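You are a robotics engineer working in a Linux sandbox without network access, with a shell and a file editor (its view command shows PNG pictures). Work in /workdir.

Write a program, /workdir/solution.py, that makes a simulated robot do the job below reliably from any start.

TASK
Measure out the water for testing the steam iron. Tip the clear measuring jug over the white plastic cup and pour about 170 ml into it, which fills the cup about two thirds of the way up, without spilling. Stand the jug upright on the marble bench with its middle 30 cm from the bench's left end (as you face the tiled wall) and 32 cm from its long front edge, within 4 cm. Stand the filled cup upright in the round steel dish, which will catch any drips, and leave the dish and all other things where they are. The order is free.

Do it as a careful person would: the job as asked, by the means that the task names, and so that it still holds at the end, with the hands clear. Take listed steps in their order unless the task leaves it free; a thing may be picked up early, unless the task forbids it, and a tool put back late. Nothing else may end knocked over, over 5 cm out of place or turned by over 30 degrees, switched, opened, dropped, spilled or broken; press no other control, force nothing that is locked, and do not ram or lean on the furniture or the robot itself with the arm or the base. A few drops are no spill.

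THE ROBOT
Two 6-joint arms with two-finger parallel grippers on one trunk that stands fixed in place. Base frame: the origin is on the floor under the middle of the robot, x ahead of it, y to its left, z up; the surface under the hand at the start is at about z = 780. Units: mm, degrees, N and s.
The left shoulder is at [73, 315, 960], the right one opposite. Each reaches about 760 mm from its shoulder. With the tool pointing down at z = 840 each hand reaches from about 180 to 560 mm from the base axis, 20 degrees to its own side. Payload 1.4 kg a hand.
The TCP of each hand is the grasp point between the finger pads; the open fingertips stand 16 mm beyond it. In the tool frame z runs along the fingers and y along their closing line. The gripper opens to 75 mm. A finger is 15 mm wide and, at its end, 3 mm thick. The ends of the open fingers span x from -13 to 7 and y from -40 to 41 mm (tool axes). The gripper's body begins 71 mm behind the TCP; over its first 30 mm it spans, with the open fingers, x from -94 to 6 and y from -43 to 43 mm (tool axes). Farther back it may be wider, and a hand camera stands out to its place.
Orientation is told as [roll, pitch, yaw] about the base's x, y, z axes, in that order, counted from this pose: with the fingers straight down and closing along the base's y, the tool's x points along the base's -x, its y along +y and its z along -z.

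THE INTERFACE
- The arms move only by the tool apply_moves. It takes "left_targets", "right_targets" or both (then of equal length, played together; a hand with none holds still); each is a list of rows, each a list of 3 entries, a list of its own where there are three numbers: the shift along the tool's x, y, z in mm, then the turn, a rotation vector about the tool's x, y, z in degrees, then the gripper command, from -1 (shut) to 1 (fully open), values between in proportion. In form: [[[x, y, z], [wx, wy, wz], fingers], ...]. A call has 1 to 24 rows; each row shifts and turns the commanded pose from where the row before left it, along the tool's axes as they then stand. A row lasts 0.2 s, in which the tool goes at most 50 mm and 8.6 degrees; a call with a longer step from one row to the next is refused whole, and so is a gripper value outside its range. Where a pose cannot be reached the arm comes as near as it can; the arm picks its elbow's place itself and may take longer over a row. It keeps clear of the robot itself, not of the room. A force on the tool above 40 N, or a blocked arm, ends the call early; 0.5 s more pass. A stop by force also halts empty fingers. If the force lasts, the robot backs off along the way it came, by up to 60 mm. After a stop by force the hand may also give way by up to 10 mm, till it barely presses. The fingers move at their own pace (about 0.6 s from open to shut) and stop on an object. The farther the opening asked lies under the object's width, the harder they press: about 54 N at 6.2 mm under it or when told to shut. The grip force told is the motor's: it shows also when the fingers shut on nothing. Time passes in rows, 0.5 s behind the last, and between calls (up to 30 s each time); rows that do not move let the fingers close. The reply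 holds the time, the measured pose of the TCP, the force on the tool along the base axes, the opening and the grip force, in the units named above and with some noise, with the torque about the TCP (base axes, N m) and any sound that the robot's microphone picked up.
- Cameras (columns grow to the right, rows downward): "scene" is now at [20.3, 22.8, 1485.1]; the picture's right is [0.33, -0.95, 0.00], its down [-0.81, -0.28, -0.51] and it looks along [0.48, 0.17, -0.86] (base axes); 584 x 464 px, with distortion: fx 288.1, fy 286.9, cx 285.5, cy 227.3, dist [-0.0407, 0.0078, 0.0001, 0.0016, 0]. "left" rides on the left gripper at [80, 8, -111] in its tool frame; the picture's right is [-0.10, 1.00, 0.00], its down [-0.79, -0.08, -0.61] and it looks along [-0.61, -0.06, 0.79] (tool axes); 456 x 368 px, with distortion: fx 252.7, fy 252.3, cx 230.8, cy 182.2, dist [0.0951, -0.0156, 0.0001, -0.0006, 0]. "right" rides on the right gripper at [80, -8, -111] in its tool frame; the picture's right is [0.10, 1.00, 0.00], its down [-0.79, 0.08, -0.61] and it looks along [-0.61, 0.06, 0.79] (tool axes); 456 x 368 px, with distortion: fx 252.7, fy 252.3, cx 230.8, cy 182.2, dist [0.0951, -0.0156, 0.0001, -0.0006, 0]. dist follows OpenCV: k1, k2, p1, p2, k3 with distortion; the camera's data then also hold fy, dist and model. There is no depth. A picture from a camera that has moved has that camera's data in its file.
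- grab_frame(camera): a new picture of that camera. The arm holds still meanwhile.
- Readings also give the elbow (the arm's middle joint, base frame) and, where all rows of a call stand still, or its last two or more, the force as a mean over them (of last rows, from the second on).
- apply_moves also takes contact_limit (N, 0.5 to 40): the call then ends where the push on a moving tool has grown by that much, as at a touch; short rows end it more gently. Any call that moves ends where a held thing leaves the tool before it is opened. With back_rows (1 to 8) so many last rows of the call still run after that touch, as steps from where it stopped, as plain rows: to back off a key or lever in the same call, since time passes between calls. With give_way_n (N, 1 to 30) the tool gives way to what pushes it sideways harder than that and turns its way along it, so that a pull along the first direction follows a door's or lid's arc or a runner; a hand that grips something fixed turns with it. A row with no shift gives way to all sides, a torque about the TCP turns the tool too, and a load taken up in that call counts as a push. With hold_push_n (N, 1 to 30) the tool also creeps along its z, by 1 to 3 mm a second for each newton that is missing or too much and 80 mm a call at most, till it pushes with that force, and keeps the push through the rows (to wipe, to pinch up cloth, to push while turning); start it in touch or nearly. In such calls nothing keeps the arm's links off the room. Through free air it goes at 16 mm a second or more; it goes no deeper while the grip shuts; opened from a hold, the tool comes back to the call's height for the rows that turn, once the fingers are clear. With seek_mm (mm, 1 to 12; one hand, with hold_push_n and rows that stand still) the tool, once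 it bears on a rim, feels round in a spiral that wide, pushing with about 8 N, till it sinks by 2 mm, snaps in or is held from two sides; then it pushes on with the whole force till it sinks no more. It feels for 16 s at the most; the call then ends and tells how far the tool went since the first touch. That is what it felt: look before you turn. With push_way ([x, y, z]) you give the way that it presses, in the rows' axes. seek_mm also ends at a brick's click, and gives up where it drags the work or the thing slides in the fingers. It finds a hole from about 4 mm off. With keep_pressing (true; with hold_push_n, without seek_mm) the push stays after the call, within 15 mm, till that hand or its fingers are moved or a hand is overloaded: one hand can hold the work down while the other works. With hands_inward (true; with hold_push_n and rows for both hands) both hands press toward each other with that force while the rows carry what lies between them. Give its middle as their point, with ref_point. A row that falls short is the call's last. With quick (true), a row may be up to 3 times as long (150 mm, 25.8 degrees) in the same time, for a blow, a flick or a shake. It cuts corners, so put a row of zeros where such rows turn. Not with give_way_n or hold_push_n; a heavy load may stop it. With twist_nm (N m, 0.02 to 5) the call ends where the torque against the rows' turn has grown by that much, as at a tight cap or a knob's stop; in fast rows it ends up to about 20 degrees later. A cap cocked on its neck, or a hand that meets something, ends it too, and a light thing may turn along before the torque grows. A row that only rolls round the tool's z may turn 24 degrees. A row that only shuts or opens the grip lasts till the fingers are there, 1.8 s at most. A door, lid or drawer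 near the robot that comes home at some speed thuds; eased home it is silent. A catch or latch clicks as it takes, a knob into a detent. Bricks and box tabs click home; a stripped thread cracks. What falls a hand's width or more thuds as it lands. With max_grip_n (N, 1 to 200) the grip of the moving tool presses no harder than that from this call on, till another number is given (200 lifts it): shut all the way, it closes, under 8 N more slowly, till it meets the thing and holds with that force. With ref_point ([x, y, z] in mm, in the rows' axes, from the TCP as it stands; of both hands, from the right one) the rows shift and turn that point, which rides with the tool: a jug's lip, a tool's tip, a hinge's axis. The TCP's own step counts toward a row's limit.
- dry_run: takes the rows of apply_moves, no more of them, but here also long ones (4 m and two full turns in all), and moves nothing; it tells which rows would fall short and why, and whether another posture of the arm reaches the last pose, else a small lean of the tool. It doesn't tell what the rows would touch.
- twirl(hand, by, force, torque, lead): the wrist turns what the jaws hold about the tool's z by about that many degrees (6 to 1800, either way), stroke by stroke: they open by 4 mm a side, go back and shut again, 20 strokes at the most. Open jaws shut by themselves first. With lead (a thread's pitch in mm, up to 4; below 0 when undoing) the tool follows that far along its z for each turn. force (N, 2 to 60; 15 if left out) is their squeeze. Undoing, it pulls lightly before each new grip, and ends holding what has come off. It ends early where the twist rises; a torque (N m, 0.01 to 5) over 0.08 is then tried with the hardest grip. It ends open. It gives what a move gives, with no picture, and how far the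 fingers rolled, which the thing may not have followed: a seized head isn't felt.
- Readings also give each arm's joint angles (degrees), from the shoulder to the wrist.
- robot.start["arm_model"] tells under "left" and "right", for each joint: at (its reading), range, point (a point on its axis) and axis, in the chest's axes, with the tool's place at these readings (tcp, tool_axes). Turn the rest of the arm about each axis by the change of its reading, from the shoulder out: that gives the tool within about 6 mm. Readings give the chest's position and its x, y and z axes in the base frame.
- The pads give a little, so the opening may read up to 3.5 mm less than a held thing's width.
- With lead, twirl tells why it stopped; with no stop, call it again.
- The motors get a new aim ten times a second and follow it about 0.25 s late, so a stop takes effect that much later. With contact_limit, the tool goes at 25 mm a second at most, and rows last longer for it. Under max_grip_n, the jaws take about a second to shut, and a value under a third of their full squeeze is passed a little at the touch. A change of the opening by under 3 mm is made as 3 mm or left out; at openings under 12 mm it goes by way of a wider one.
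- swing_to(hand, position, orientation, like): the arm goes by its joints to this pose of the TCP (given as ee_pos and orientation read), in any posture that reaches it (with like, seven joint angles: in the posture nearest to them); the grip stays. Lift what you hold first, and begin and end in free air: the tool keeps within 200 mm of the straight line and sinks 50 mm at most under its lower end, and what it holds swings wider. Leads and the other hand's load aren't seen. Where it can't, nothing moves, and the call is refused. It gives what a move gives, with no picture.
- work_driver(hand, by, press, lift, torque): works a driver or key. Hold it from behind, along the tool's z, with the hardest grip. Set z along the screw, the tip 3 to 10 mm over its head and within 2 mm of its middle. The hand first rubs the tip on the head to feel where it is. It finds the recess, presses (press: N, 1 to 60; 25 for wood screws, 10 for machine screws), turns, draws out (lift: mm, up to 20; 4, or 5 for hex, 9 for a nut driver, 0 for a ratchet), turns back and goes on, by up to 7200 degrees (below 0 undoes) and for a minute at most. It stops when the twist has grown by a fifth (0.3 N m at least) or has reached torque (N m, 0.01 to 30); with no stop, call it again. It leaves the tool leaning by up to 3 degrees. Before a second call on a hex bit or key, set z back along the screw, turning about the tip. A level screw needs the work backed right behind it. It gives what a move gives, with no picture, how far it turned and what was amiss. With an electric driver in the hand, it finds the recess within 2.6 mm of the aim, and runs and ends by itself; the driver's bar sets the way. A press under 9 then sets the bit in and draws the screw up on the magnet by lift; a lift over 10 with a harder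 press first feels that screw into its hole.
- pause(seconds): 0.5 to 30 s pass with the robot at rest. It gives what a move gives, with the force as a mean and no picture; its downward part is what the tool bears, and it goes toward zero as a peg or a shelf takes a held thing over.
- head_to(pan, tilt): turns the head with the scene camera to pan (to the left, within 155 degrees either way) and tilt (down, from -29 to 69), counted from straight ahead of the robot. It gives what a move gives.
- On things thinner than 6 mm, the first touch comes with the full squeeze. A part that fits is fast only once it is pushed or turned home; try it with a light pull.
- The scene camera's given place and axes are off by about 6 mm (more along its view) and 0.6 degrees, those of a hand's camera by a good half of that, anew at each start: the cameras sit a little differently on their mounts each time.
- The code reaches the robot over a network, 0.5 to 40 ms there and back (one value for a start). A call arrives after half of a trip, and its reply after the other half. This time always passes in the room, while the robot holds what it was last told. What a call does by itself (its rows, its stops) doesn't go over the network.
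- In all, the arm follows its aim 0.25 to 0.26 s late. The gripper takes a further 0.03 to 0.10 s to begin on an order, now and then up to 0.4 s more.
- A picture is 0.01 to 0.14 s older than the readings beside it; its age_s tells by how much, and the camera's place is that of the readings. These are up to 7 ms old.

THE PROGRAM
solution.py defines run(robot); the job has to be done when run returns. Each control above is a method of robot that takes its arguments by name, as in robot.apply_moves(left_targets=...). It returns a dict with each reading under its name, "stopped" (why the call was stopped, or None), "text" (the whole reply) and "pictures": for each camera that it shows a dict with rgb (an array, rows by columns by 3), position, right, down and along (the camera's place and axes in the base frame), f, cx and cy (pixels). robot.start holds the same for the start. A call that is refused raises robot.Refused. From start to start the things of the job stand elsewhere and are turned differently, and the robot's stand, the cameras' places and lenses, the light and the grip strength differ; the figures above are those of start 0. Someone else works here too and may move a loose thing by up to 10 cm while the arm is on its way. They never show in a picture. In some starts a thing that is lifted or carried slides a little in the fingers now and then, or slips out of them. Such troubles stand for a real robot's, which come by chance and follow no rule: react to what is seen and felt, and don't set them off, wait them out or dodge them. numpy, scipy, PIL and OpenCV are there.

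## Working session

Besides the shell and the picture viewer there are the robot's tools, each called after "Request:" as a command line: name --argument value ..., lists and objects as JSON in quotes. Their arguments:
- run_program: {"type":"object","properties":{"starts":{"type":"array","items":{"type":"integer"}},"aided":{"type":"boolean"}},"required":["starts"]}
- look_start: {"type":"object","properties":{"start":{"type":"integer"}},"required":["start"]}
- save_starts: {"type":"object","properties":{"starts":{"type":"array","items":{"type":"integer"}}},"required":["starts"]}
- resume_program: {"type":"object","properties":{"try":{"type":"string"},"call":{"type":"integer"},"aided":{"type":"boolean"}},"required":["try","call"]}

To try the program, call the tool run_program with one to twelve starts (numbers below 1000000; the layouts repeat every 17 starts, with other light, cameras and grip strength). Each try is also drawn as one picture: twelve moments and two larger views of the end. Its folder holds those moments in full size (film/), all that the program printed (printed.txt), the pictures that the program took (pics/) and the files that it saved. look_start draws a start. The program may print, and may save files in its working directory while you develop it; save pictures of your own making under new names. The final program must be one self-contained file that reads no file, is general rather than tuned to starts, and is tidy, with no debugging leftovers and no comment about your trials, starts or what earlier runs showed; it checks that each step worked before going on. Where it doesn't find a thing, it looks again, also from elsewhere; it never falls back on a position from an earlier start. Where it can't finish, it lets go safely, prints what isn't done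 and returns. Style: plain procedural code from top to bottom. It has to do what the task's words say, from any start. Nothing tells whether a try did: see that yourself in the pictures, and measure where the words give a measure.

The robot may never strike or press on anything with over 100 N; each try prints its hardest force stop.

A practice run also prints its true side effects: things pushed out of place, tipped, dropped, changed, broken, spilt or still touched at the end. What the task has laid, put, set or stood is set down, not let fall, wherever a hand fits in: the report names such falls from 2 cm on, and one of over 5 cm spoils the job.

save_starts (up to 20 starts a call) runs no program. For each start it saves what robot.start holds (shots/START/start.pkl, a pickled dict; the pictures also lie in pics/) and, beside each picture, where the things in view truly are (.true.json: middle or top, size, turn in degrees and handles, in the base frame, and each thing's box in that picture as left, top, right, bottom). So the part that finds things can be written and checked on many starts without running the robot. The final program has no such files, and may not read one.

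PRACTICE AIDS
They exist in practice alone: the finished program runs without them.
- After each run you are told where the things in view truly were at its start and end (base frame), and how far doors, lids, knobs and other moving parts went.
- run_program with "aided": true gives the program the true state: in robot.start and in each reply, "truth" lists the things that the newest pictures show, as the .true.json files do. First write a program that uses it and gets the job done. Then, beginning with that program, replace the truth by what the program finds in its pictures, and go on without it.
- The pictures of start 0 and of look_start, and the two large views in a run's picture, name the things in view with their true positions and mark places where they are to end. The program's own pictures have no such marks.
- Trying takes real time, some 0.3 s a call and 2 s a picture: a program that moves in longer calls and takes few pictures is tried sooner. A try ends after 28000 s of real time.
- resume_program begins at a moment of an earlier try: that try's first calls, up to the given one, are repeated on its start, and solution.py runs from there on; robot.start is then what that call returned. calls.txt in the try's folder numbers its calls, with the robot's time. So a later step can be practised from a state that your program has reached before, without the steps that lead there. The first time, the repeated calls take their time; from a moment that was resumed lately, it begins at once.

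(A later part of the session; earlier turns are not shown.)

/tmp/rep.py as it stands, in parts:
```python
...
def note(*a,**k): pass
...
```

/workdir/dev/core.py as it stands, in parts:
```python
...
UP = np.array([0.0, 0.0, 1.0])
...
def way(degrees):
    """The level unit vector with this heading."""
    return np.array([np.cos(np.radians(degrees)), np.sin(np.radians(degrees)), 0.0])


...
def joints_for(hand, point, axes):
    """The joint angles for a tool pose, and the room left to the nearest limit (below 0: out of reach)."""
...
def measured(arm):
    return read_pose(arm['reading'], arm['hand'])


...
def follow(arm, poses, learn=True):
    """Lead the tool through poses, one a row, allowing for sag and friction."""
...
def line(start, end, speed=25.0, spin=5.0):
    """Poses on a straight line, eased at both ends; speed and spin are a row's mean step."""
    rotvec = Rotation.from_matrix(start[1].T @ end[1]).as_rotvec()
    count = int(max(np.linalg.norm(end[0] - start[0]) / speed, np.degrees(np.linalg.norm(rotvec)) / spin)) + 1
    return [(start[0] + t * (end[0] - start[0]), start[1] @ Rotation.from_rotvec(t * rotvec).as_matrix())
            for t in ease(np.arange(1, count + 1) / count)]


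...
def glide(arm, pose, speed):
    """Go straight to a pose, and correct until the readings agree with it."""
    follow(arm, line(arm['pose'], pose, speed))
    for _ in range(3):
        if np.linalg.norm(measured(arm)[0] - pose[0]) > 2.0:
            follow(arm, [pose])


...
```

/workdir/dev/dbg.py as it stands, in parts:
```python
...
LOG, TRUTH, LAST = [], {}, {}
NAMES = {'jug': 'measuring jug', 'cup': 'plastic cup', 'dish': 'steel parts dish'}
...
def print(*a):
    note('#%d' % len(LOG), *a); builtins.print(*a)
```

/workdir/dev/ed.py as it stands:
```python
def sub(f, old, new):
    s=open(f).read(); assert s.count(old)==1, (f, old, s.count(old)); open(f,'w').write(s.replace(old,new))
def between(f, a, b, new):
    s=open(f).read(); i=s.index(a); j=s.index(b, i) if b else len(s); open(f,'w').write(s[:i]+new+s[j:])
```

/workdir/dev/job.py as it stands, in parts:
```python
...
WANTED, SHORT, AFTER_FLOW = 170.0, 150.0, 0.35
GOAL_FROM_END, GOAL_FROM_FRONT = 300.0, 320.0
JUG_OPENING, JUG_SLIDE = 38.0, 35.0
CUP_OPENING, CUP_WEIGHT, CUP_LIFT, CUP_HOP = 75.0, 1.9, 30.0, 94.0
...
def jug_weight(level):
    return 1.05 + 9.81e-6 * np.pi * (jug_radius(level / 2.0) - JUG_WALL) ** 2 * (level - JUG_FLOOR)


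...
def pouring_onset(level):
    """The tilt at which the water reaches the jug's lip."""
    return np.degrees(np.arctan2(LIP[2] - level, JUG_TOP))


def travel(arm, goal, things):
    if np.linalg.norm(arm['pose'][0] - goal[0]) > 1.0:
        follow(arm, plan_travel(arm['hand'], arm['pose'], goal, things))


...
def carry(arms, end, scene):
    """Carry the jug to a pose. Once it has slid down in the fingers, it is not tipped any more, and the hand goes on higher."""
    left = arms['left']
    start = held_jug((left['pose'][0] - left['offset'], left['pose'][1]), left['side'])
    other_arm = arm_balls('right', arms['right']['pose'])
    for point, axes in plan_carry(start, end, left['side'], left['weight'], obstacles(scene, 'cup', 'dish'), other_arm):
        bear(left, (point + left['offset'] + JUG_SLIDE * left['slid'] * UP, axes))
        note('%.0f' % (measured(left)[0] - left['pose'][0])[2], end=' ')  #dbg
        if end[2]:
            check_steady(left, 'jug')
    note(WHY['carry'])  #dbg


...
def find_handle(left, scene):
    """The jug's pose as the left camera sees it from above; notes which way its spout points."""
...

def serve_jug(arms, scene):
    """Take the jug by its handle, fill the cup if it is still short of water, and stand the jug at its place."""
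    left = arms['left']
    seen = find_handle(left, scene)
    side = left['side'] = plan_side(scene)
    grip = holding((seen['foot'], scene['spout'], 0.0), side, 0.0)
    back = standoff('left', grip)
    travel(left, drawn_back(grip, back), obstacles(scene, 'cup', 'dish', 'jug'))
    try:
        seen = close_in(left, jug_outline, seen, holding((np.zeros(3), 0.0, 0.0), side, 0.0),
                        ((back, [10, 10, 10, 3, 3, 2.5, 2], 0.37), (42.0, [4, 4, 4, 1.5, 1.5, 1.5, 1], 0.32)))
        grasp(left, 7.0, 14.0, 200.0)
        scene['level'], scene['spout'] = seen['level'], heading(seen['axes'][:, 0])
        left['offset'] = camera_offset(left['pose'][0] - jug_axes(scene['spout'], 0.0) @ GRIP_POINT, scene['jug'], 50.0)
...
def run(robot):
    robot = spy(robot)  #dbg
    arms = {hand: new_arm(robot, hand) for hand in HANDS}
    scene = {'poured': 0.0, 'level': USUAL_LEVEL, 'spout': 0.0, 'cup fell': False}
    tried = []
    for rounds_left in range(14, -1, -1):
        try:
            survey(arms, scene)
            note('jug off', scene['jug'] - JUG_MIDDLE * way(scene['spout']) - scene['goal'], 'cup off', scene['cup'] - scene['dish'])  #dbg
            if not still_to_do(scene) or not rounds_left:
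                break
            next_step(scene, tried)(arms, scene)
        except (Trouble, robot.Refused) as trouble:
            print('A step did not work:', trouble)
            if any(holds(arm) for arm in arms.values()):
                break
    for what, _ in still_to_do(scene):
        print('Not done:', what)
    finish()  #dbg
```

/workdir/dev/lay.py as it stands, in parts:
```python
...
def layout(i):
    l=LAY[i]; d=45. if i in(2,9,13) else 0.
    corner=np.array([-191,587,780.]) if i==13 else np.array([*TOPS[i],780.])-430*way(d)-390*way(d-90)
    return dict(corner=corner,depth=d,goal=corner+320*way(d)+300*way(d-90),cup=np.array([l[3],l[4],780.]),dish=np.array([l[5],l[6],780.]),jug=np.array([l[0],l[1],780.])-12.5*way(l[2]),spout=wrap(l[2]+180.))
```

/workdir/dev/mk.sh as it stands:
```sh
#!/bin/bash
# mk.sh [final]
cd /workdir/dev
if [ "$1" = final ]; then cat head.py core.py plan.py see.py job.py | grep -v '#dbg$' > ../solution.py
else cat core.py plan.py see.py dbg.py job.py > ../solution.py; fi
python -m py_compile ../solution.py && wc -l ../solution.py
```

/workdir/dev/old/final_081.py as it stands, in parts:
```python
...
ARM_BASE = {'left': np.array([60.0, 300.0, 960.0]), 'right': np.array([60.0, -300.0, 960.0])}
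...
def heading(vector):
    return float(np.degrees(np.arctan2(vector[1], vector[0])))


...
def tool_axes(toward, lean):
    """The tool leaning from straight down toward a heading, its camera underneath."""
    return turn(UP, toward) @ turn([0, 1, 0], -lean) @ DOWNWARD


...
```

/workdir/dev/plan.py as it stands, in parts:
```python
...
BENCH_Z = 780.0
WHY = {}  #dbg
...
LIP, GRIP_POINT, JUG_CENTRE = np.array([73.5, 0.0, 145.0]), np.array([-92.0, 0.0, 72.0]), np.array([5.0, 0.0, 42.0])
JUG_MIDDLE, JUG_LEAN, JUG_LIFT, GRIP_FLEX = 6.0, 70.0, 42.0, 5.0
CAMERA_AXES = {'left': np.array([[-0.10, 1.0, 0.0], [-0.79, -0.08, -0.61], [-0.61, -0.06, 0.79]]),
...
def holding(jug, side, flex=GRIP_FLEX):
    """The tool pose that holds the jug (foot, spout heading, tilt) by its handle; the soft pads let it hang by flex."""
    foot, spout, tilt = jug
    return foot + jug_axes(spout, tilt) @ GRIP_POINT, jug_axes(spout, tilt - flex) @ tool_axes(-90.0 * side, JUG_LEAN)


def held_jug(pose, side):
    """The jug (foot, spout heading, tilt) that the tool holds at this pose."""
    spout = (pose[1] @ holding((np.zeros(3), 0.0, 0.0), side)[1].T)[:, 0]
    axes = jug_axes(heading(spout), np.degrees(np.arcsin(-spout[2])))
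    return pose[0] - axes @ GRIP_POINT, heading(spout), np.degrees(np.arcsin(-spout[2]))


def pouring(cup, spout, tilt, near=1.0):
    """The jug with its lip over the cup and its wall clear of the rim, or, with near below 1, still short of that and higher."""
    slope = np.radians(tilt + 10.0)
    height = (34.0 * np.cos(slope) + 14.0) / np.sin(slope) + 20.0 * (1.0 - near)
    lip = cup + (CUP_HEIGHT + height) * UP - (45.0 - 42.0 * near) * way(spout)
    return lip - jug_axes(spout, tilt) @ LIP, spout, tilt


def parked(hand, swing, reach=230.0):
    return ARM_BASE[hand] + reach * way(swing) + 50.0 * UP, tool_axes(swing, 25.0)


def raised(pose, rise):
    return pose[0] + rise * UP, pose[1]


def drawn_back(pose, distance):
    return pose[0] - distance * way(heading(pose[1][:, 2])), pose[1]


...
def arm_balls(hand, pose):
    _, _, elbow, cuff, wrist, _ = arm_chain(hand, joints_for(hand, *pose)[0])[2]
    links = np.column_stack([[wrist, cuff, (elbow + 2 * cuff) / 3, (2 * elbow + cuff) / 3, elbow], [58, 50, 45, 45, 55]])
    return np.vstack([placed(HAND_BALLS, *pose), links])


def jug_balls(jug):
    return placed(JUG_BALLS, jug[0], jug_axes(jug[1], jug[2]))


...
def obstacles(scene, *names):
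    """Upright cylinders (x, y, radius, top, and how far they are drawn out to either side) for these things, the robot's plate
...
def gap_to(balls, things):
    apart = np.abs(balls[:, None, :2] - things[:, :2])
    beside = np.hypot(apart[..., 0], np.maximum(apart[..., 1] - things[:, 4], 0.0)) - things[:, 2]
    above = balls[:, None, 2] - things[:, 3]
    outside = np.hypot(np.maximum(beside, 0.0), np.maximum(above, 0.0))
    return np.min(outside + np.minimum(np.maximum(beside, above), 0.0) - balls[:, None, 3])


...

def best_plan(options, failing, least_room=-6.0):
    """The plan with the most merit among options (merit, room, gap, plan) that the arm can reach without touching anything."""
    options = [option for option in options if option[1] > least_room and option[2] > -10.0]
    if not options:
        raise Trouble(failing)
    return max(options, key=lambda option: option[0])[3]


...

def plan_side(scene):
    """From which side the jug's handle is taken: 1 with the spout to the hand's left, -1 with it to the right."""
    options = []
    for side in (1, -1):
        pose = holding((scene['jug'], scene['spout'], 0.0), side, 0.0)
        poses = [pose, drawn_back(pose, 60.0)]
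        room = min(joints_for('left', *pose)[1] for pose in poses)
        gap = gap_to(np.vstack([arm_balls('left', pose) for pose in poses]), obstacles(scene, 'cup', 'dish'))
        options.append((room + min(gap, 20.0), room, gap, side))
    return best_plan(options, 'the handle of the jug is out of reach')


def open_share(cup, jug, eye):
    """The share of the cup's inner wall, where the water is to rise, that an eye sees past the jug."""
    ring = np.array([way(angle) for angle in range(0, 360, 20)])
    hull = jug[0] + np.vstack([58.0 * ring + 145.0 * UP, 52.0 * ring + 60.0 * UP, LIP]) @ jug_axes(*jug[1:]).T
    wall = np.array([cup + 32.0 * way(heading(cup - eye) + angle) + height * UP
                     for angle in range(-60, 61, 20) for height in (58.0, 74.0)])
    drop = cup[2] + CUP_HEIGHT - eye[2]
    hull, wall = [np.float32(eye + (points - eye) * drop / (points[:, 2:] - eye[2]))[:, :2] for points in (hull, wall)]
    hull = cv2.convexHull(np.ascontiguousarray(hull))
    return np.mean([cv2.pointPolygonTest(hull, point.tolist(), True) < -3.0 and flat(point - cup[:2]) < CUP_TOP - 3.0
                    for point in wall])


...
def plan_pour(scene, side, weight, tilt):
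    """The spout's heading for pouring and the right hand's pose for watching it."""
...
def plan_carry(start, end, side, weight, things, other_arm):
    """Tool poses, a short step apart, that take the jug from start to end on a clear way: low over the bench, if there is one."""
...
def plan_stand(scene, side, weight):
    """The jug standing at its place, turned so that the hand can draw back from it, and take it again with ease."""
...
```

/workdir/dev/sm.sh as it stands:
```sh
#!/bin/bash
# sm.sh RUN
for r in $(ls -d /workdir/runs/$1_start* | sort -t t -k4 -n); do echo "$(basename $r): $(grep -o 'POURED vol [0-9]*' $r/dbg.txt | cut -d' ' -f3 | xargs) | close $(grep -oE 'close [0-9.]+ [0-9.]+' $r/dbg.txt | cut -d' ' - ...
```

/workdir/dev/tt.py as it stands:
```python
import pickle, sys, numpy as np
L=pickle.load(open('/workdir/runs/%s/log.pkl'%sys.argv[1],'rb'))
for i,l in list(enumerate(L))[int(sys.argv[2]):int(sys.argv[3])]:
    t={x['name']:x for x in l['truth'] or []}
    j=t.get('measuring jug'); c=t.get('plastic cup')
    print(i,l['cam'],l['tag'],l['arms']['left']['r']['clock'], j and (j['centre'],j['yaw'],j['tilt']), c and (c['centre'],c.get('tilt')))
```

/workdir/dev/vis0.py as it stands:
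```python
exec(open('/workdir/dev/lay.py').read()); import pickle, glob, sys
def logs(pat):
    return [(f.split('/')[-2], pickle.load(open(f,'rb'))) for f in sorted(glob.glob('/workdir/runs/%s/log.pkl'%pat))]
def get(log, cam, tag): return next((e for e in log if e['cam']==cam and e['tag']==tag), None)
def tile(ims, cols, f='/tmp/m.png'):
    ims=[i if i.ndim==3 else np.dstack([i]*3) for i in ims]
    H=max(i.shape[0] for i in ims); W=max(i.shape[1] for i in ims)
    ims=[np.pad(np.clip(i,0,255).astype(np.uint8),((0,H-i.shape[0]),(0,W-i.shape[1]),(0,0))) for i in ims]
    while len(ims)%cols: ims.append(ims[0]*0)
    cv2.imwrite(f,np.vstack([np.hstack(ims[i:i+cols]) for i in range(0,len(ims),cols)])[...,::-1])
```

```bash
cd /workdir/dev; cat > /tmp/lo.py <<'E'
exec(open('/workdir/dev/vis.py').read())
exec(''.join(l for l in open('/workdir/dev/job.py') if not l.endswith('#dbg\n')))
for i in range(17):
    S=layout(i); side=plan_side(S); w=jug_weight(80.); on=pouring_onset(80.)
    pose = holding((S['jug'], S['spout'], 0.0), side, 0.0)
    room = min(joints_for('left', *q)[1] for q in (pose, drawn_back(pose, 60)))
    spout, watch = plan_pour(S, side, w, on); end = pouring(S['cup'], spout, on - 17, 0.0)
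    p1=plan_carry((S['jug'] + JUG_LIFT * UP, S['spout'], 0.0), end, side, w, obstacles(S, 'cup', 'dish'), arm_balls('right', watch)); c1=WHY['carry']
    S2 = dict(S); S2['jug'], S2['spout'], _ = plan_stand(S, side, w - 1.7)
    p2=plan_carry(end, (S2['jug'] + JUG_LIFT * UP, S2['spout'], 0.0), side, w - 1.7, obstacles(S, 'cup', 'dish'), arm_balls('right', parked('right', -80))); c2=WHY['carry']
    def show(p):
        s=''
        for q in p:
            f,_,t=held_jug(q,side); off=(f-S['corner'])@way(S['depth'])<10
            s+='o' if off else '_' if f[2]<835 else '-' if f[2]<875 else '^'
        return s
    print(i,'side',side,'room %.0f'%room,'spout %.0f'%spout,c1,show(p1),'|',c2,show(p2))
E
timeout 500 python /tmp/lo.py
```

```text
0 side 1 room 18 spout 13 L145 b[0, -35, -20] gap41 room17 --^^^^^^^ooooo | L145 b[-12, 0, 0] gap41 room22 ooo^^^^^^^^^^--_
1 side 1 room 34 spout 9 L145 b[0, -35, 0] gap36 room24 -^^^^^^oooooo | L145 b[-12, 0, 0] gap41 room25 ooooo^^^^^^^^^--_
2 side -1 room 8 spout -128 L42 b[0, 0, 0] gap46 room23 ________--- | L42 b[0, 0, 0] gap54 room25 --_______
3 side 1 room 17 spout 16 L42 b[0, -35, -20] gap24 room11 ________--- | L80 b[12, -105, -20] gap31 room12 -----------_
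4 side 1 room 43 spout 18 L42 b[0, -105, -20] gap40 room12 ____________--- | L42 b[0, -105, 0] gap36 room11 ---_________
5 side 1 room 32 spout 13 L80 b[0, -105, 0] gap34 room12 -------------- | L42 b[12, -105, -20] gap31 room9 --__________
6 side -1 room 29 spout -168 L42 b[0, 0, 0] gap55 room22 _________--- | L42 b[0, 0, 0] gap53 room22 --_________
7 side 1 room 42 spout 9 L42 b[12, -105, -20] gap25 room9 ___________--o | L42 b[0, -105, 0] gap26 room10 ---__________
8 side -1 room 19 spout -158 L42 b[0, 0, 0] gap51 room22 _________--- | L42 b[0, 0, 0] gap53 room16 ---________
9 side -1 room 28 spout -125 L42 b[0, 0, 0] gap39 room20 _______---- | L42 b[0, 0, 0] gap56 room20 --_______
10 side 1 room 8 spout 15 L145 b[0, -35, 0] gap40 room20 -^^^^^^^^^^^o | L145 b[-12, 0, 0] gap35 room20 ^^^^^^^^^^^-_
11 side 1 room 20 spout 1 L80 b[12, -70, 0] gap31 room10 ----ooooo | L145 b[-12, 0, 0] gap41 room35 oooo^^^^^^^^^--_
12 side -1 room 19 spout -171 L42 b[0, 0, 0] gap51 room20 ______________---- | L42 b[0, 0, 0] gap52 room17 ---__________
13 side -1 room 20 spout -159 L42 b[12, 0, 0] gap39 room13 _____________---- | L42 b[12, 0, 0] gap35 room16 ---_____________
14 side -1 room 23 spout -172 L42 b[0, 0, 20] gap54 room12 ______---- | L42 b[0, 0, 0] gap52 room13 ---__________
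15 side -1 room -1 spout -158 L42 b[0, 0, 0] gap34 room11 ___________---- | L42 b[0, 0, 0] gap51 room17 ---_________
16 side 1 room 20 spout 22 L42 b[12, -105, -20] gap38 room20 ________--- | L42 b[12, -105, -20] gap34 room22 --_________
```

```bash
cd /workdir/dev
for f in core plan see job; do cp $f.py old/${f}_ctx10b.py; done
python - <<'E'
from ed import *
sub('plan.py', "JUG_MIDDLE, JUG_LEAN, JUG_LIFT, GRIP_FLEX = 6.0, 70.0, 42.0, 5.0", "JUG_MIDDLE, JUG_PIVOT, JUG_LEAN, JUG_LIFT, GRIP_FLEX = 6.0, 20.0, 70.0, 32.0, 5.0")
between('plan.py', "def plan_side(scene):", "def open_share(", '''def handle_option(scene, side):
    """Merit, room and gap of taking the jug's handle from this side: 1 with the spout to the hand's left, -1 with it to the right."""
    pose = holding((scene['jug'], scene['spout'], 0.0), side, 0.0)
    poses = [pose, drawn_back(pose, 60.0)]
    room = min(joints_for('left', *pose)[1] for pose in poses)
    gap = gap_to(np.vstack([arm_balls('left', pose) for pose in poses]), obstacles(scene, 'cup', 'dish'))
    return room + min(gap, 20.0), room, gap, side


def plan_side(scene):
    return best_plan([handle_option(scene, side) for side in (1, -1)], 'the handle of the jug is out of reach')


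def plan_turn(scene, sides):
    """Poses in which the shut fingers come down beside the jug's handle and push it round, till it can be taken from one of these
    sides. A jug that is pushed so turns about a point a little toward its spout."""
    pivot, options = scene['jug'] + JUG_PIVOT * way(scene['spout']), []
    body = np.array([[*scene['jug'][:2], 70.0, BENCH_Z + LIP[2], 0.0]])
    for sign, by, lean in itertools.product((1, -1), range(30, 171, 20), (10.0, 20.0, 30.0)):
        steps = [(-36.0, 130.0), (-30.0, 118.0)] + [(angle, 108.0) for angle in range(-24, by - 13, 5)] + [(by - 24.0, 120.0)]
        points = [pivot - radius * way(scene['spout'] + sign * angle) + 115.0 * UP for angle, radius in steps]
        poses = [(point, tool_axes(heading(point - ARM_BASE['left']), lean)) for point in points]
        jugs = [(pivot - JUG_PIVOT * way(spout), spout, 0.0) for spout in scene['spout'] + sign * np.linspace(0.0, by, 8)]
        _, room, gap, _ = max(handle_option(dict(scene, jug=jugs[-1][0], spout=jugs[-1][1]), side) for side in sides)
        balls = np.array([arm_balls('left', pose) for pose in poses])
        swept = np.vstack([*balls] + [jug_balls(jug) for jug in jugs[1:]])
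        gap = min(gap, gap_to(swept, obstacles(scene, 'cup', 'dish')), gap_to(np.vstack(balls[:, 3:]), body))
        room = min(room - 10.0, *[joints_for('left', *pose)[1] for pose in poses + [raised(poses[0], 60.0)]])
        options.append((min(room, 15.0) + min(gap, 25.0) - by / 15.0, room, gap - 15.0, (poses, jugs[-1], (sign * by, lean, round(room), round(gap)))))  #dbg
    return best_plan(options, 'the jug cannot be turned', 0.0)


''')
E
cat > /tmp/tu.py <<'E'
exec(open('/workdir/dev/vis.py').read())
exec(''.join(l for l in open('/workdir/dev/job.py') if not l.endswith('#dbg\n')))
def carries(S, side):
    w=jug_weight(80.); on=pouring_onset(80.)
    spout, watch = plan_pour(S, side, w, on); end = pouring(S['cup'], spout, on - 17, 0.0)
    p1=plan_carry((S['jug'] + JUG_LIFT * UP, S['spout'], 0.0), end, side, w, obstacles(S, 'cup', 'dish'), arm_balls('right', watch)); c1=WHY['carry']
    S2 = dict(S); S2['jug'], S2['spout'], _ = plan_stand(S, side, w - 1.7)
    p2=plan_carry(end, (S2['jug'] + JUG_LIFT * UP, S2['spout'], 0.0), side, w - 1.7, obstacles(S, 'cup', 'dish'), arm_balls('right', parked('right', -80))); c2=WHY['carry']
    def show(p):
        s=''
        for q in p:
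            f,_,t=held_jug(q,side); off=(f-S['corner'])@way(S['depth'])<10
            s+='o' if off else '_' if f[2]<825 else '-' if f[2]<875 else '^'
        return s
    return 'spout %.0f watch %s %s %s | %s %s'%(spout,WHY[round(spout)][0],c1,show(p1),c2,show(p2))
for i in range(17):
    S=layout(i); side=plan_side(S)
    if side<0: continue
    print(i,S['jug'][:2],round(S['spout']),S['cup'][:2],carries(S,1))
    try:
        t=time.time(); poses,jug,why=plan_turn(S,(-1,)); S.update(jug=jug[0],spout=jug[1])
        print('    turn',why,'%.1fs'%(time.time()-t),carries(S,-1))
    except Trouble as t: print('    ',t)
E
cat vis.py | head -8; timeout 560 python /tmp/tu.py
```

```text
exec(open('/workdir/dev/vis0.py').read()); exec(open('/workdir/dev/see.py').read()); import time
def draw(pic, kind, f, sc=2, col=(255, 0, 0), im=None):
    if im is None: im = cv2.resize(pic['rgb'], None, fx=sc, fy=sc, interpolation=cv2.INTER_CUBIC)
    P = pieces_of(kind((pic['position'] - f['foot']) @ f['axes']) + (water_outline((pic['position'] - f['foot']) @ f['axes'], f['level']) if f.get('level') else [])).mean(1) @ f['axes'].T + f['foot']
    for u in project(pic, P): cv2.circle(im, (int(round(u[0] * sc + sc / 2 - .5)), int(round(u[1] * sc + sc / 2 - .5))), 1, col, -1)
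    return im
def crop(im, pic, P, half, sc=2):
    u = project(pic, P) * sc; return cv2.getRectSubPix(im, (2 * half, 2 * half), (float(int(u[0])) + .5, float(int(u[1])) + .5))
0 [523.1 387.3] 36 [418.  80.] spout 13 watch 56 L145 b[0, -35, -20] gap41 room17 --^^^^^^^ooooo | L145 b[-12, 0, 0] gap41 room22 ooo^^^^^^^^^^--_
    turn (-70, 20.0, 16, 25) 1.3s spout -172 watch 62 L32 b[0, 0, 0] gap51 room22 _______________---- | L32 b[0, 0, 0] gap50 room20 ---__________
1 [577.3 218.4] 42 [414.  42.] spout 9 watch 56 L145 b[0, -35, 0] gap36 room24 --^^^^^oooooo | L145 b[-12, 0, 0] gap41 room25 ooooo^^^^^^^^^--_
    turn (-90, 30.0, 11, 21) 1.1s spout -171 watch 62 L32 b[0, 0, 0] gap50 room24 ______________---- | L32 b[0, 0, 0] gap52 room18 ---__________
3 [473.  346.6] 50 [479.  64.] spout 16 watch 53 L80 b[0, -70, 0] gap36 room9 ----------- | L80 b[12, -105, -20] gap31 room12 -----------_
    turn (-150, 10.0, 16, 25) 0.8s spout -159 watch 62 L32 b[0, 0, 0] gap49 room16 ________---- | L32 b[0, 0, 0] gap42 room16 ---_________
4 [537.9 308.8] 109 [526.  62.] spout 18 watch 53 L32 b[0, -105, -20] gap37 room11 ___________---- | L32 b[0, -105, 0] gap33 room10 ---_________
    turn (130, 30.0, 5, 8) 1.1s spout -147 watch 61 L32 b[0, 0, 0] gap49 room15 ______---- | L32 b[0, 0, 0] gap39 room18 ---________
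5 [533.3 302.4] 98 [482.  39.] spout 13 watch 54 L32 b[-12, -70, 20] gap22 room13 ___________---- | L32 b[12, -105, -20] gap27 room8 ---_________
    turn (150, 30.0, 6, 8) 1.0s spout -157 watch 62 L32 b[0, 0, 0] gap50 room18 _______---- | L32 b[0, 0, 0] gap40 room19 ---________
7 [511.8 212.3] 100 [469.   2.] spout 9 watch 56 L32 b[0, -105, 40] gap21 room11 ____________----o | L32 b[0, -105, 0] gap26 room10 ---__________
    turn (130, 30.0, 14, 8) 1.1s spout -161 watch 62 L32 b[0, 0, 0] gap45 room14 ______--- | L32 b[0, 0, 0] gap44 room15 ---_________
10 [453.9 284.5] 86 [415.  98.] spout 15 watch 56 L145 b[0, -35, 0] gap39 room20 -^^^^^^^^^^^o | L145 b[0, -35, 0] gap38 room20 ^^^^^^^^^^-_
    turn (150, 20.0, 16, 24) 0.8s spout -175 watch 62 L32 b[0, 0, 0] gap39 room12 ______---- | L32 b[0, 0, 0] gap40 room17 ---___________
11 [433.9 164.9] 18 [415. -47.] spout 1 watch 57 L80 b[12, -70, 0] gap31 room10 ----ooooo | L145 b[-12, 0, 0] gap41 room35 oooo^^^^^^^^^--_
    turn (-150, 10.0, 21, 25) 1.1s spout -169 watch 62 L32 b[0, 0, 0] gap42 room19 ______---- | L32 b[0, 0, 0] gap50 room18 ---_________
16 [611.5 236.9] 23 [582.  80.] spout 22 watch 45 L32 b[12, -105, -20] gap34 room20 _______---- | L32 b[0, -105, 0] gap31 room20 ---________
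     the jug cannot be turned
```

```bash
cd /workdir/dev; python - <<'E'
from ed import *
sub('plan.py', '''def best_plan(options, failing, least_room=-6.0):
    """The plan with the most merit among options (merit, room, gap, plan) that the arm can reach without touching anything."""
    options = [option for option in options if option[1] > least_room and option[2] > -10.0]
''', '''def feasible(options, least_room=-6.0):
    """Those of the options (merit, room, gap, plan) that the arm can reach without touching anything."""
    return [option for option in options if option[1] > least_room and option[2] > -10.0]


def best_plan(options, failing, least_room=-6.0):
    """The feasible plan with the most merit."""
    options = feasible(options, least_room)
''')
between('plan.py', "def handle_option(scene, side):", "def open_share(", '''def handle_options(scene, sides):
    """The options of taking the jug's handle from these sides: 1 with the spout to the hand's left, -1 with it to the right."""
    options = []
    for side in sides:
        pose = holding((scene['jug'], scene['spout'], 0.0), side, 0.0)
        poses = [pose, drawn_back(pose, 60.0)]
        room = min(joints_for('left', *pose)[1] for pose in poses)
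        gap = gap_to(np.vstack([arm_balls('left', pose) for pose in poses]), obstacles(scene, 'cup', 'dish'))
        options.append((room + min(gap, 20.0), room, gap, side))
    return options


def plan_turn(scene, sides):
    """Poses in which the shut fingers come down beside the jug's handle and push it round till it can be taken from one of the sides.

    A jug that is pushed so turns about a point a little toward its spout.
    """
    pivot, options = scene['jug'] + JUG_PIVOT * way(scene['spout']), []
    body = np.array([[*scene['jug'][:2], 70.0, BENCH_Z + LIP[2], 0.0]])
    for sense, by, lean in itertools.product((1, -1), range(30, 171, 20), (10.0, 20.0, 30.0)):
        steps = [(-36.0, 130.0), (-30.0, 118.0)] + [(angle, 108.0) for angle in range(-24, by - 13, 5)] + [(by - 24.0, 120.0)]
        points = [pivot - radius * way(scene['spout'] + sense * angle) + 115.0 * UP for angle, radius in steps]
        poses = [(point, tool_axes(heading(point - ARM_BASE['left']), lean)) for point in points]
        jugs = [(pivot - JUG_PIVOT * way(spout), spout, 0.0) for spout in scene['spout'] + sense * np.linspace(0.0, by, 8)]
        _, room, gap, _ = max(handle_options(dict(scene, jug=jugs[-1][0], spout=jugs[-1][1]), sides))
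        balls = [arm_balls('left', pose) for pose in poses]
        gap = min(gap, gap_to(np.vstack(balls + [jug_balls(jug) for jug in jugs[1:]]), obstacles(scene, 'cup', 'dish')),
                  gap_to(np.vstack([chain[3:] for chain in balls]), body))
        room = min(room - 10.0, *[joints_for('left', *pose)[1] for pose in poses + [raised(poses[0], 60.0)]])
        options.append((min(room, 15.0) + min(gap, 25.0) - by / 15.0, room, gap - 15.0, poses))
        WHY[id(poses)] = (sense * by, lean, round(room), round(gap), jugs[-1][0], jugs[-1][1])  #dbg
    return best_plan(options, 'the jug cannot be turned', 0.0)


''')
sub('job.py', '''def serve_jug(arms, scene):
    """Take the jug by its handle, fill the cup if it is still short of water, and stand the jug at its place."""
    left = arms['left']
    seen = find_handle(left, scene)
    side = left['side'] = plan_side(scene)
''', '''def turn_jug(left, scene, sides):
    """Push the jug round by its handle where it stands."""
    poses = plan_turn(scene, sides)
    note('TURN from', scene['jug'], scene['spout'], WHY[id(poses)])  #dbg
    left['opening'] = 4.0
    travel(left, raised(poses[0], 60.0), obstacles(scene, 'cup', 'dish', 'jug'))
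    glide(left, poses[0], 9.0)
    left['robot'].grab_frame(camera='left')  #dbg
    follow(left, poses[1:len(poses) // 2], False)  #dbg
    left['robot'].grab_frame(camera='left')  #dbg
    poses = poses[len(poses) // 2 - 1:]  #dbg
    follow(left, poses[1:] + line(poses[-1], raised(poses[-1], 60.0), 10.0), False)
    left['robot'].grab_frame(camera='left')  #dbg


def serve_jug(arms, scene):
    """Take the jug by its handle, fill the cup if it is still short of water, and stand the jug at its place.

    A handle that points the wrong way is only turned this time. Taken from side 1, the jug has to get between the cup and the robot,
    which with a near cup means lifting it high; so that side is then a last resort.
    """
    left = arms['left']
    seen = find_handle(left, scene)
    sides = (-1,) if scene['poured'] < SHORT and scene['cup'][0] < NEAR_CUP and scene['turns'] < 2 else (1, -1)
    if not feasible(handle_options(scene, sides)):
        scene['turns'] += 1
        turn_jug(left, dict(scene, jug=seen['foot']), sides)
        return
    side = left['side'] = max(feasible(handle_options(scene, sides)))[3]
''')
sub('job.py', "JUG_OPENING, JUG_SLIDE = 38.0, 35.0", "JUG_OPENING, JUG_SLIDE, NEAR_CUP = 38.0, 35.0, 455.0")
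sub('job.py', "'spout': 0.0, 'cup fell': False}", "'spout': 0.0, 'turns': 0, 'cup fell': False}")
E
cat >> vis0.py <<'E'
def plan_side(scene): return best_plan(handle_options(scene, (1, -1)), 'the handle of the jug is out of reach')
E
./mk.sh
```

```text
1404 ../solution.py
```

Request:
run_program --starts '[221,222,214,215]' --aided true

```text
start 221: the program ran to its end; ended at 321 s after 213 calls; force stops 0; side effects: none; picture: runs/083_start221/film.png
truly, at the start (base frame, mm): measuring jug middle [513.0, 380.0, 852.0], turned -144.0 degrees; plastic cup middle [418.0, 80.0, 830.0], turned -14.0 degrees; marble bench top top [760.0, 160.0, 780.0], turned -90.0 degrees; screw dish top [484.0, -141.0, 794.0], turned 176.0 degrees; steel parts dish middle [484.0, -141.0, 801.0], turned 176.0 degrees
truly, at the end (base frame, mm): measuring jug middle [650.0, 259.0, 852.0], turned 91.0 degrees; plastic cup middle [486.0, -142.0, 844.0], turned -35.0 degrees; marble bench top top [760.0, 160.0, 780.0], turned -90.0 degrees
truly, parts that move: large fibre router front antenna turns from 4 (shut) to 95 (open) degrees: 4.4 at the start, 4.4 to 4.4 on the way, 4.4 at the end
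A step did not work: the cup has slid in the fingers
A step did not work: the cup has slid in the fingers

start 222: the program ran to its end; ended at 310 s after 214 calls; force stops 0; side effects: none; picture: runs/083_start222/film.png
truly, at the start (base frame, mm): measuring jug middle [568.0, 210.0, 852.0], turned -138.0 degrees; plastic cup middle [414.0, 42.0, 830.0], turned 167.0 degrees; marble bench top top [810.0, 110.0, 780.0], turned -90.0 degrees; screw dish top [514.0, -225.0, 794.0], turned -90.0 degrees; steel parts dish middle [514.0, -225.0, 801.0], turned -90.0 degrees
truly, at the end (base frame, mm): measuring jug middle [692.0, 210.0, 852.0], turned 83.0 degrees; plastic cup middle [513.0, -224.0, 844.0], turned 132.0 degrees; marble bench top top [810.0, 110.0, 780.0], turned -90.0 degrees
truly, parts that move: large fibre router front antenna turns from 4 (shut) to 95 (open) degrees: 4.4 at the start, 4.4 to 4.4 on the way, 4.4 at the end
A step did not work: the jug has slid in the fingers

start 214: the program ran to its end; ended at 247 s after 164 calls; force stops 0; side effects: none; picture: runs/083_start214/film.png
truly, at the start (base frame, mm): measuring jug middle [453.0, 272.0, 852.0], turned -94.0 degrees; plastic cup middle [415.0, 98.0, 830.0], turned 126.0 degrees; marble bench top top [660.0, 160.0, 780.0], turned -90.0 degrees; screw dish top [364.0, -211.0, 794.0], turned 2.0 degrees; steel parts dish middle [364.0, -211.0, 801.0], turned 2.0 degrees; iron heel cover middle [792.0, -393.0, 813.0], turned -112.0 degrees; iron soleplate middle [763.0, -485.0, 815.0], turned 147.0 degrees; bit case lid middle [829.0, -250.0, 819.0], turned to -0.0 degrees (shut 0.0, open 165.0); screwdriver bit case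 middle [826.0, -242.0, 810.0], turned -63.0 degrees
truly, at the end (base frame, mm): measuring jug middle [548.0, 254.0, 852.0], turned 90.0 degrees; plastic cup middle [357.0, -211.0, 844.0], turned 135.0 degrees; marble bench top top [660.0, 160.0, 780.0], turned -90.0 degrees; steel parts dish middle [364.0, -211.0, 801.0], turned 2.0 degrees
truly, parts that move: bit case lid turns from 0 (shut) to 165 (open) degrees: -0 at the start, -0 to -0 on the way, -0 at the end; large fibre router front antenna turns from 4 (shut) to 95 (open) degrees: 4.4 at the start, 4.4 to 4.4 on the way, 4.4 at the end

start 215: the program ran to its end; ended at 245 s after 163 calls; force stops 0; side effects: none; picture: runs/083_start215/film.png
truly, at the start (base frame, mm): measuring jug middle [422.0, 161.0, 852.0], turned -162.0 degrees; plastic cup middle [415.0, -47.0, 830.0], turned 115.0 degrees; marble bench top top [760.0, 60.0, 780.0], turned -90.0 degrees; screw dish top [509.0, -297.0, 794.0], turned -166.0 degrees; steel parts dish middle [509.0, -297.0, 801.0], turned -166.0 degrees
truly, at the end (base frame, mm): measuring jug middle [654.0, 155.0, 852.0], turned 81.0 degrees; plastic cup middle [513.0, -302.0, 844.0], turned 77.0 degrees; marble bench top top [760.0, 60.0, 780.0], turned -90.0 degrees; screw dish top [509.0, -297.0, 794.0], turned -166.0 degrees
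truly, parts that move: large fibre router front antenna turns from 4 (shut) to 95 (open) degrees: 4.4 at the start, 4.4 to 4.4 on the way, 4.4 at the end; bit case lid turns from 0 (shut) to 165 (open) degrees: -0 at the start, -0 to -0 on the way, -0 at the end
```

```bash
cd /workdir/dev; ./sm.sh 083 | cut -c1-170; for s in 221 222 214 215; do echo == $s; grep "TURN\| L[0-9]* b" ../runs/083_start$s/dbg.txt | cut -c1-200; python tt.py 083_start$s 1 6; done; cat > mo.py <<'E'
import pickle, sys, numpy as np, cv2
rows=[]
for r in sys.argv[2:]:
    L=pickle.load(open('/workdir/runs/%s/log.pkl'%r,'rb'))
    rows.append(np.hstack([cv2.resize(L[int(k)]['pic']['rgb'][::-1,::-1],(365,294)) for k in sys.argv[1].split(',')]))
cv2.imwrite('/tmp/mo.png',np.vstack(rows)[...,::-1])
E
python mo.py 2,3,4 083_start221 083_start222 083_start214 083_start215
```

```text
083_start214: 174 | close 0.58 0.56 0.75 0.72 0.62 | over 0.58 0.57 | watch 0.71 | jugfit 0.42 cupfit 0.61
083_start215: 169 | close 0.45 0.4 0.69 0.68 0.67 | over 0.48 0.5 0.49 | watch 0.72 | jugfit 0.39 cupfit 0.60
083_start221: 172 | close 0.6 0.61 0.76 0.74 0.71 0.79 0.66 0.68 0.78 0.66 0.71 | over 0.6 0.58 | watch 0.72 | jugfit 0.40 cupfit 0.60
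     WIDTH 69.50 72.00 14.00 [0.5 2.1 0.7]
     A step did not work: the cup has slid in the fingers
     WIDTH 69.30 71.40 12.80 [-0.5 -0.6 -3.8]
     A step did not work: the cup has slid in the fingers
083_start222: 177 | close 0.57 0.56 0.47 0.52 0.67 0.74 0.71 | over 0.6 0.55 0.51 | watch 0.67 0.68 | jugfit 0.39 cupfit 0.57
     WIDTH 9.90 22.70 1.10 [17.5 -6.8 20.6]
     TRUE [[708.0, 204.0, 853.0], 86.0, 0] slid True
     A step did not work: the jug has slid in the fingers
== 221
TURN from [531.8 373.1 782.8] 38.18 (-70, 20.0, 20, 28, ([530.5, 396. , 782.8]), (-31.822152493655224))
-3 3 2 -3 -1 -1 -3 -2 -3 -2 -1 -1 -0 -0 1 1 4 -3 -13 -4 -4 1 L32 b[0, 0, 0] gap55 room13
1 2 3 6 6 -13 -3 -4 -3 -3 -3 -2 L32 b[0, 0, 0] gap60 room27
1 left serve_jug 21.7 ([513.0, 380.0, 852.0], -144.0, 0) ([418.0, 80.0, 830.0], 0)
2 left serve_jug 32.5 ([513.0, 380.0, 852.0], -144.0, 0) ([418.0, 80.0, 830.0], 0)
3 left serve_jug 35.3 ([509.0, 385.0, 852.0], -151.0, 0) ([418.0, 80.0, 830.0], 0)
4 left serve_jug 39.7 ([508.0, 422.0, 852.0], 171.0, 0) ([418.0, 80.0, 830.0], 0)
5 scene survey 45.9 ([508.0, 422.0, 852.0], 171.0, 0) ([418.0, 80.0, 830.0], 0)
== 222
TURN from [587.1 215.2 788.5] 44.43 (-90, 30.0, 2, 29, ([587.3, 243.5, 788.5]), (-45.570064248455935))
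-11 3 -3 -0 -1 -1 -1 -1 L32 b[0, 0, 0] gap100 room23
-3 6 2 3 2 3 4 3 -2 -12 1 -2 -1 L32 b[0, 0, 0] gap53 room17
0 2 1 3 3 -3 -10 -5 -4 -5 -4 -5 -4 L32 b[0, 0, 0] gap43 room24
1 left serve_jug 23.2 ([568.0, 210.0, 852.0], -138.0, 0) ([414.0, 42.0, 830.0], 0)
2 left serve_jug 33.2 ([568.0, 210.0, 852.0], -138.0, 0) ([414.0, 42.0, 830.0], 0)
3 left serve_jug 36.4 ([552.0, 218.0, 852.0], -161.0, 0) ([414.0, 42.0, 830.0], 0)
4 left serve_jug 41.1 ([571.0, 283.0, 852.0], 151.0, 0) ([414.0, 42.0, 830.0], 0)
5 scene survey 48.8 ([571.0, 283.0, 852.0], 151.0, 0) ([414.0, 42.0, 830.0], 0)
== 214
TURN from [447.5 293.1 780.5] 89.69 (150, 20.0, 17, 25, ([457.7, 330.3, 780.5]), (239.6919532703315))
-3 3 4 3 1 1 1 -0 -17 -3 -2 -2 L32 b[0, 0, 20] gap53 room13
3 5 4 3 -13 -2 -4 -3 -3 -2 -3 -3 -3 L32 b[0, 0, 0] gap40 room24
1 scene survey 25.4 ([453.0, 272.0, 852.0], -94.0, 0) ([415.0, 98.0, 830.0], 0)
2 left serve_jug 38.3 ([453.0, 272.0, 852.0], -94.0, 0) ([415.0, 98.0, 830.0], 0)
3 left serve_jug 48.5 ([453.0, 272.0, 852.0], -94.0, 0) ([415.0, 98.0, 830.0], 0)
4 left serve_jug 52.9 ([504.0, 292.0, 852.0], -36.0, 0) ([415.0, 98.0, 830.0], 0)
5 left serve_jug 59.5 ([486.0, 372.0, 852.0], 36.0, 0) ([415.0, 98.0, 830.0], 0)
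== 215
TURN from [435.4 160.1 784.5] 16.44 (-70, 10.0, 10, 29, ([442.7, 181.9, 784.5]), (-53.56076974777965))
TURN from [449.  205.4 784.2] -33.39 (-90, 10.0, 25, 29, ([476.7, 211.1, 784.2]), (-123.38765010699473))
3 2 2 2 3 3 3 1 -7 -13 -4 L32 b[0, 0, 0] gap47 room18
2 1 3 6 6 -19 0 -6 -2 -4 -3 -3 L32 b[0, 0, 0] gap45 room19
1 left serve_jug 24.0 ([422.0, 161.0, 852.0], -162.0, 0) ([415.0, -47.0, 830.0], 0)
2 left serve_jug 32.7 ([422.0, 161.0, 852.0], -162.0, 0) ([415.0, -47.0, 830.0], 0)
3 left serve_jug 35.4 ([419.0, 179.0, 852.0], 179.0, 0) ([415.0, -47.0, 830.0], 0)
4 left serve_jug 39.8 ([437.0, 217.0, 852.0], 149.0, 0) ([415.0, -47.0, 830.0], 0)
5 scene survey 47.8 ([437.0, 217.0, 852.0], 149.0, 0) ([415.0, -47.0, 830.0], 0)
```

View /tmp/mo.png

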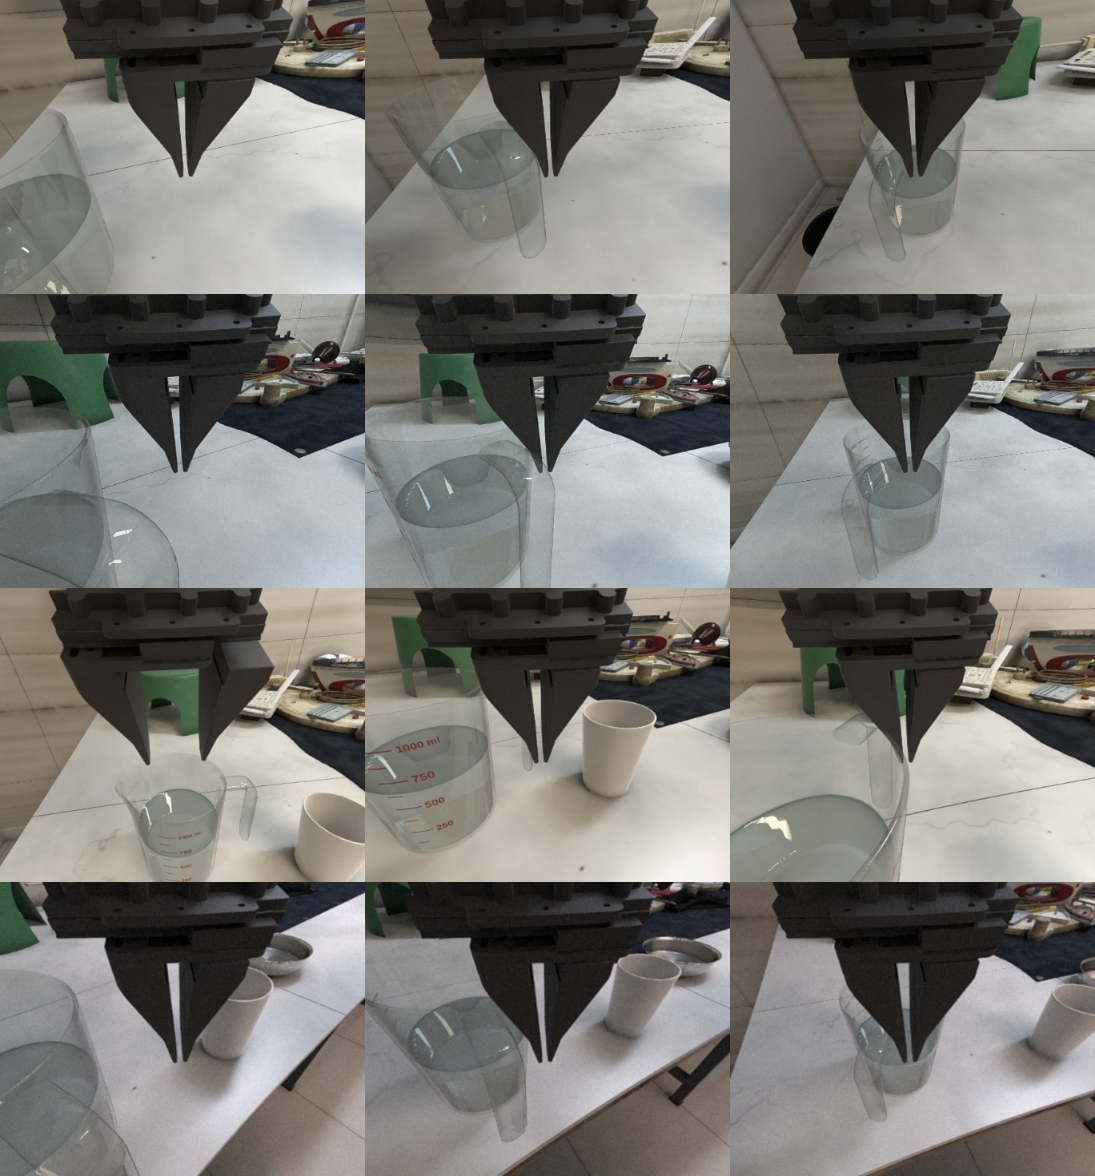

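```bash
cd /workdir/dev; python - <<'E'
from ed import *
sub('plan.py', "= 6.0, 20.0, 70.0, 32.0, 5.0", "= 6.0, 45.0, 70.0, 32.0, 5.0")
sub('plan.py', "steps = [(-36.0, 130.0), (-30.0, 118.0)] + [(angle, 108.0) for angle in range(-24, by - 13, 5)] + [(by - 24.0, 120.0)]",
 "steps = [(-28.0, 152.0), (-24.0, 142.0)] + [(angle, 133.0) for angle in range(-18, by - 7, 4)] + [(by - 18.0, 143.0)]")
sub('plan.py', "A jug that is pushed so turns about a point a little toward its spout.", "A jug that is pushed so turns about the edge of its foot under the spout.")
sub('plan.py', """        gap = min(gap, gap_to(np.vstack(balls + [jug_balls(jug) for jug in jugs[1:]]), obstacles(scene, 'cup', 'dish')),
                  gap_to(np.vstack([chain[3:] for chain in balls]), body))
""", """        inward = min((jug[0] - scene['corner']) @ way(scene['depth'] - angle) for jug in jugs[1:] for angle in (0.0, 90.0))
        gap = min(gap, gap_to(np.vstack(balls + [jug_balls(jug) for jug in jugs[1:]]), obstacles(scene, 'cup', 'dish')),
                  gap_to(np.vstack([chain[3:] for chain in balls]), body), inward - 55.0)
""")
sub('job.py', """        note('%.0f' % (measured(left)[0] - left['pose'][0])[2], end=' ')  #dbg
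""", """        left['robot'].grab_frame(camera='scene'); t = TRUTH.get(NAMES['jug'])  #dbg
        if t: note('%.0f' % (t['centre'][2] - 780.0 - 72.4 * np.cos(np.radians(t['tilt'])) - 60.0 * np.sin(np.radians(t['tilt']))), end=' ')  #dbg
""")
E
./mk.sh; cat > /tmp/tu2.py <<'E'
exec(open('/workdir/dev/vis.py').read())
exec(''.join(l for l in open('/workdir/dev/job.py') if not l.endswith('#dbg\n')))
rng=np.random.default_rng(1)
for i in (0,1,10,11):
    for k in range(4):
        S=layout(i); S['jug']=S['jug']+k*np.array([*rng.normal(0,6,2),0]); S['spout']+=k*rng.normal(0,2)
        try: print(i,WHY[id(plan_turn(S,(-1,)))])
        except Trouble as t: print(i,t)
n=f=0
for i in range(17):
    s=''
    for sp in range(0,360,10):
        S=layout(i); S['jug']=(S['jug']+S['goal'])/2 if i%2 else S['jug']; S['spout']=sp
        if feasible(handle_options(S,(1,-1))): s+='.'; continue
        n+=1
        try: plan_turn(S,(1,-1)); s+='t'
        except Trouble: s+='X'; f+=1
    print(i,s)
print(n,f)
E
timeout 560 python /tmp/tu2.py
```

```text
1406 ../solution.py
0 (-70, 20.0, 15, 25, array([522.2, 439. , 780. ]), np.float64(-34.0))
0 (-70, 20.0, 13, 25, array([513.6, 444.4, 780. ]), np.float64(-33.10725085527198))
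0 (-70, 20.0, 14, 25, array([514.5, 445.9, 780. ]), np.float64(-32.5417104152557))
0 (-70, 20.0, 18, 25, array([524.6, 439.3, 780. ]), np.float64(-30.71972208032532))
1 (-90, 30.0, 14, 21, array([580.6, 281.9, 780. ]), np.float64(-48.0))
1 (-90, 30.0, 13, 21, array([584.9, 282.1, 780. ]), np.float64(-48.584913501930174))
1 (-90, 30.0, 17, 21, array([571.2, 278.8, 780. ]), np.float64(-47.96743127792663))
1 (-90, 30.0, 15, 21, array([569. , 305.2, 780. ]), np.float64(-41.95965410816523))
10 (-110, 20.0, 8, 24, array([415.9, 347.7, 780. ]), np.float64(-24.0))
10 (-110, 20.0, 6, 24, array([412.9, 348.7, 780. ]), np.float64(-23.56535613795488))
10 (-110, 20.0, 8, 24, array([443. , 335.3, 780. ]), np.float64(-25.510420028507994))
10 (-110, 20.0, 4, 24, array([448.4, 356.5, 780. ]), np.float64(-20.02161976574243))
11 (-130, 10.0, 18, 25, array([493.5, 220.5, 780. ]), np.float64(-112.0))
11 (-130, 10.0, 19, 25, array([495.5, 211.7, 780. ]), np.float64(-113.36645332356113))
11 (-130, 10.0, 18, 25, array([493.1, 208.7, 780. ]), np.float64(-112.39307987140887))
11 (-130, 10.0, 21, 25, array([498.1, 217.9, 780. ]), np.float64(-115.03774994988589))
0 ttt..............ttXtt..............
1 t.............XXXXXXXX............tt
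2 t..............tttt..............ttt
3 tt............t.ttXtt..............t
4 tt.............tttXtt..............t
5 t............XXXXXXXX..............t
6 tt..............ttt...............tt
7 t...........XXXXXXXX..............tt
8 t..............ttXtt..............tt
9 .............XXXXXXXX.............tt
10 tt.........ttttt.ttt..............tt
11 ............XXXXXXXX..............tt
12 ttt..............ttttt..............
13 tttttttttttttttt.......tttt.......tt
14 t.........Xttt..ttXX..............tt
15 t...............tttt..............tt
16 t.......XXXXXXXXXXXXX..............t
176 60
```

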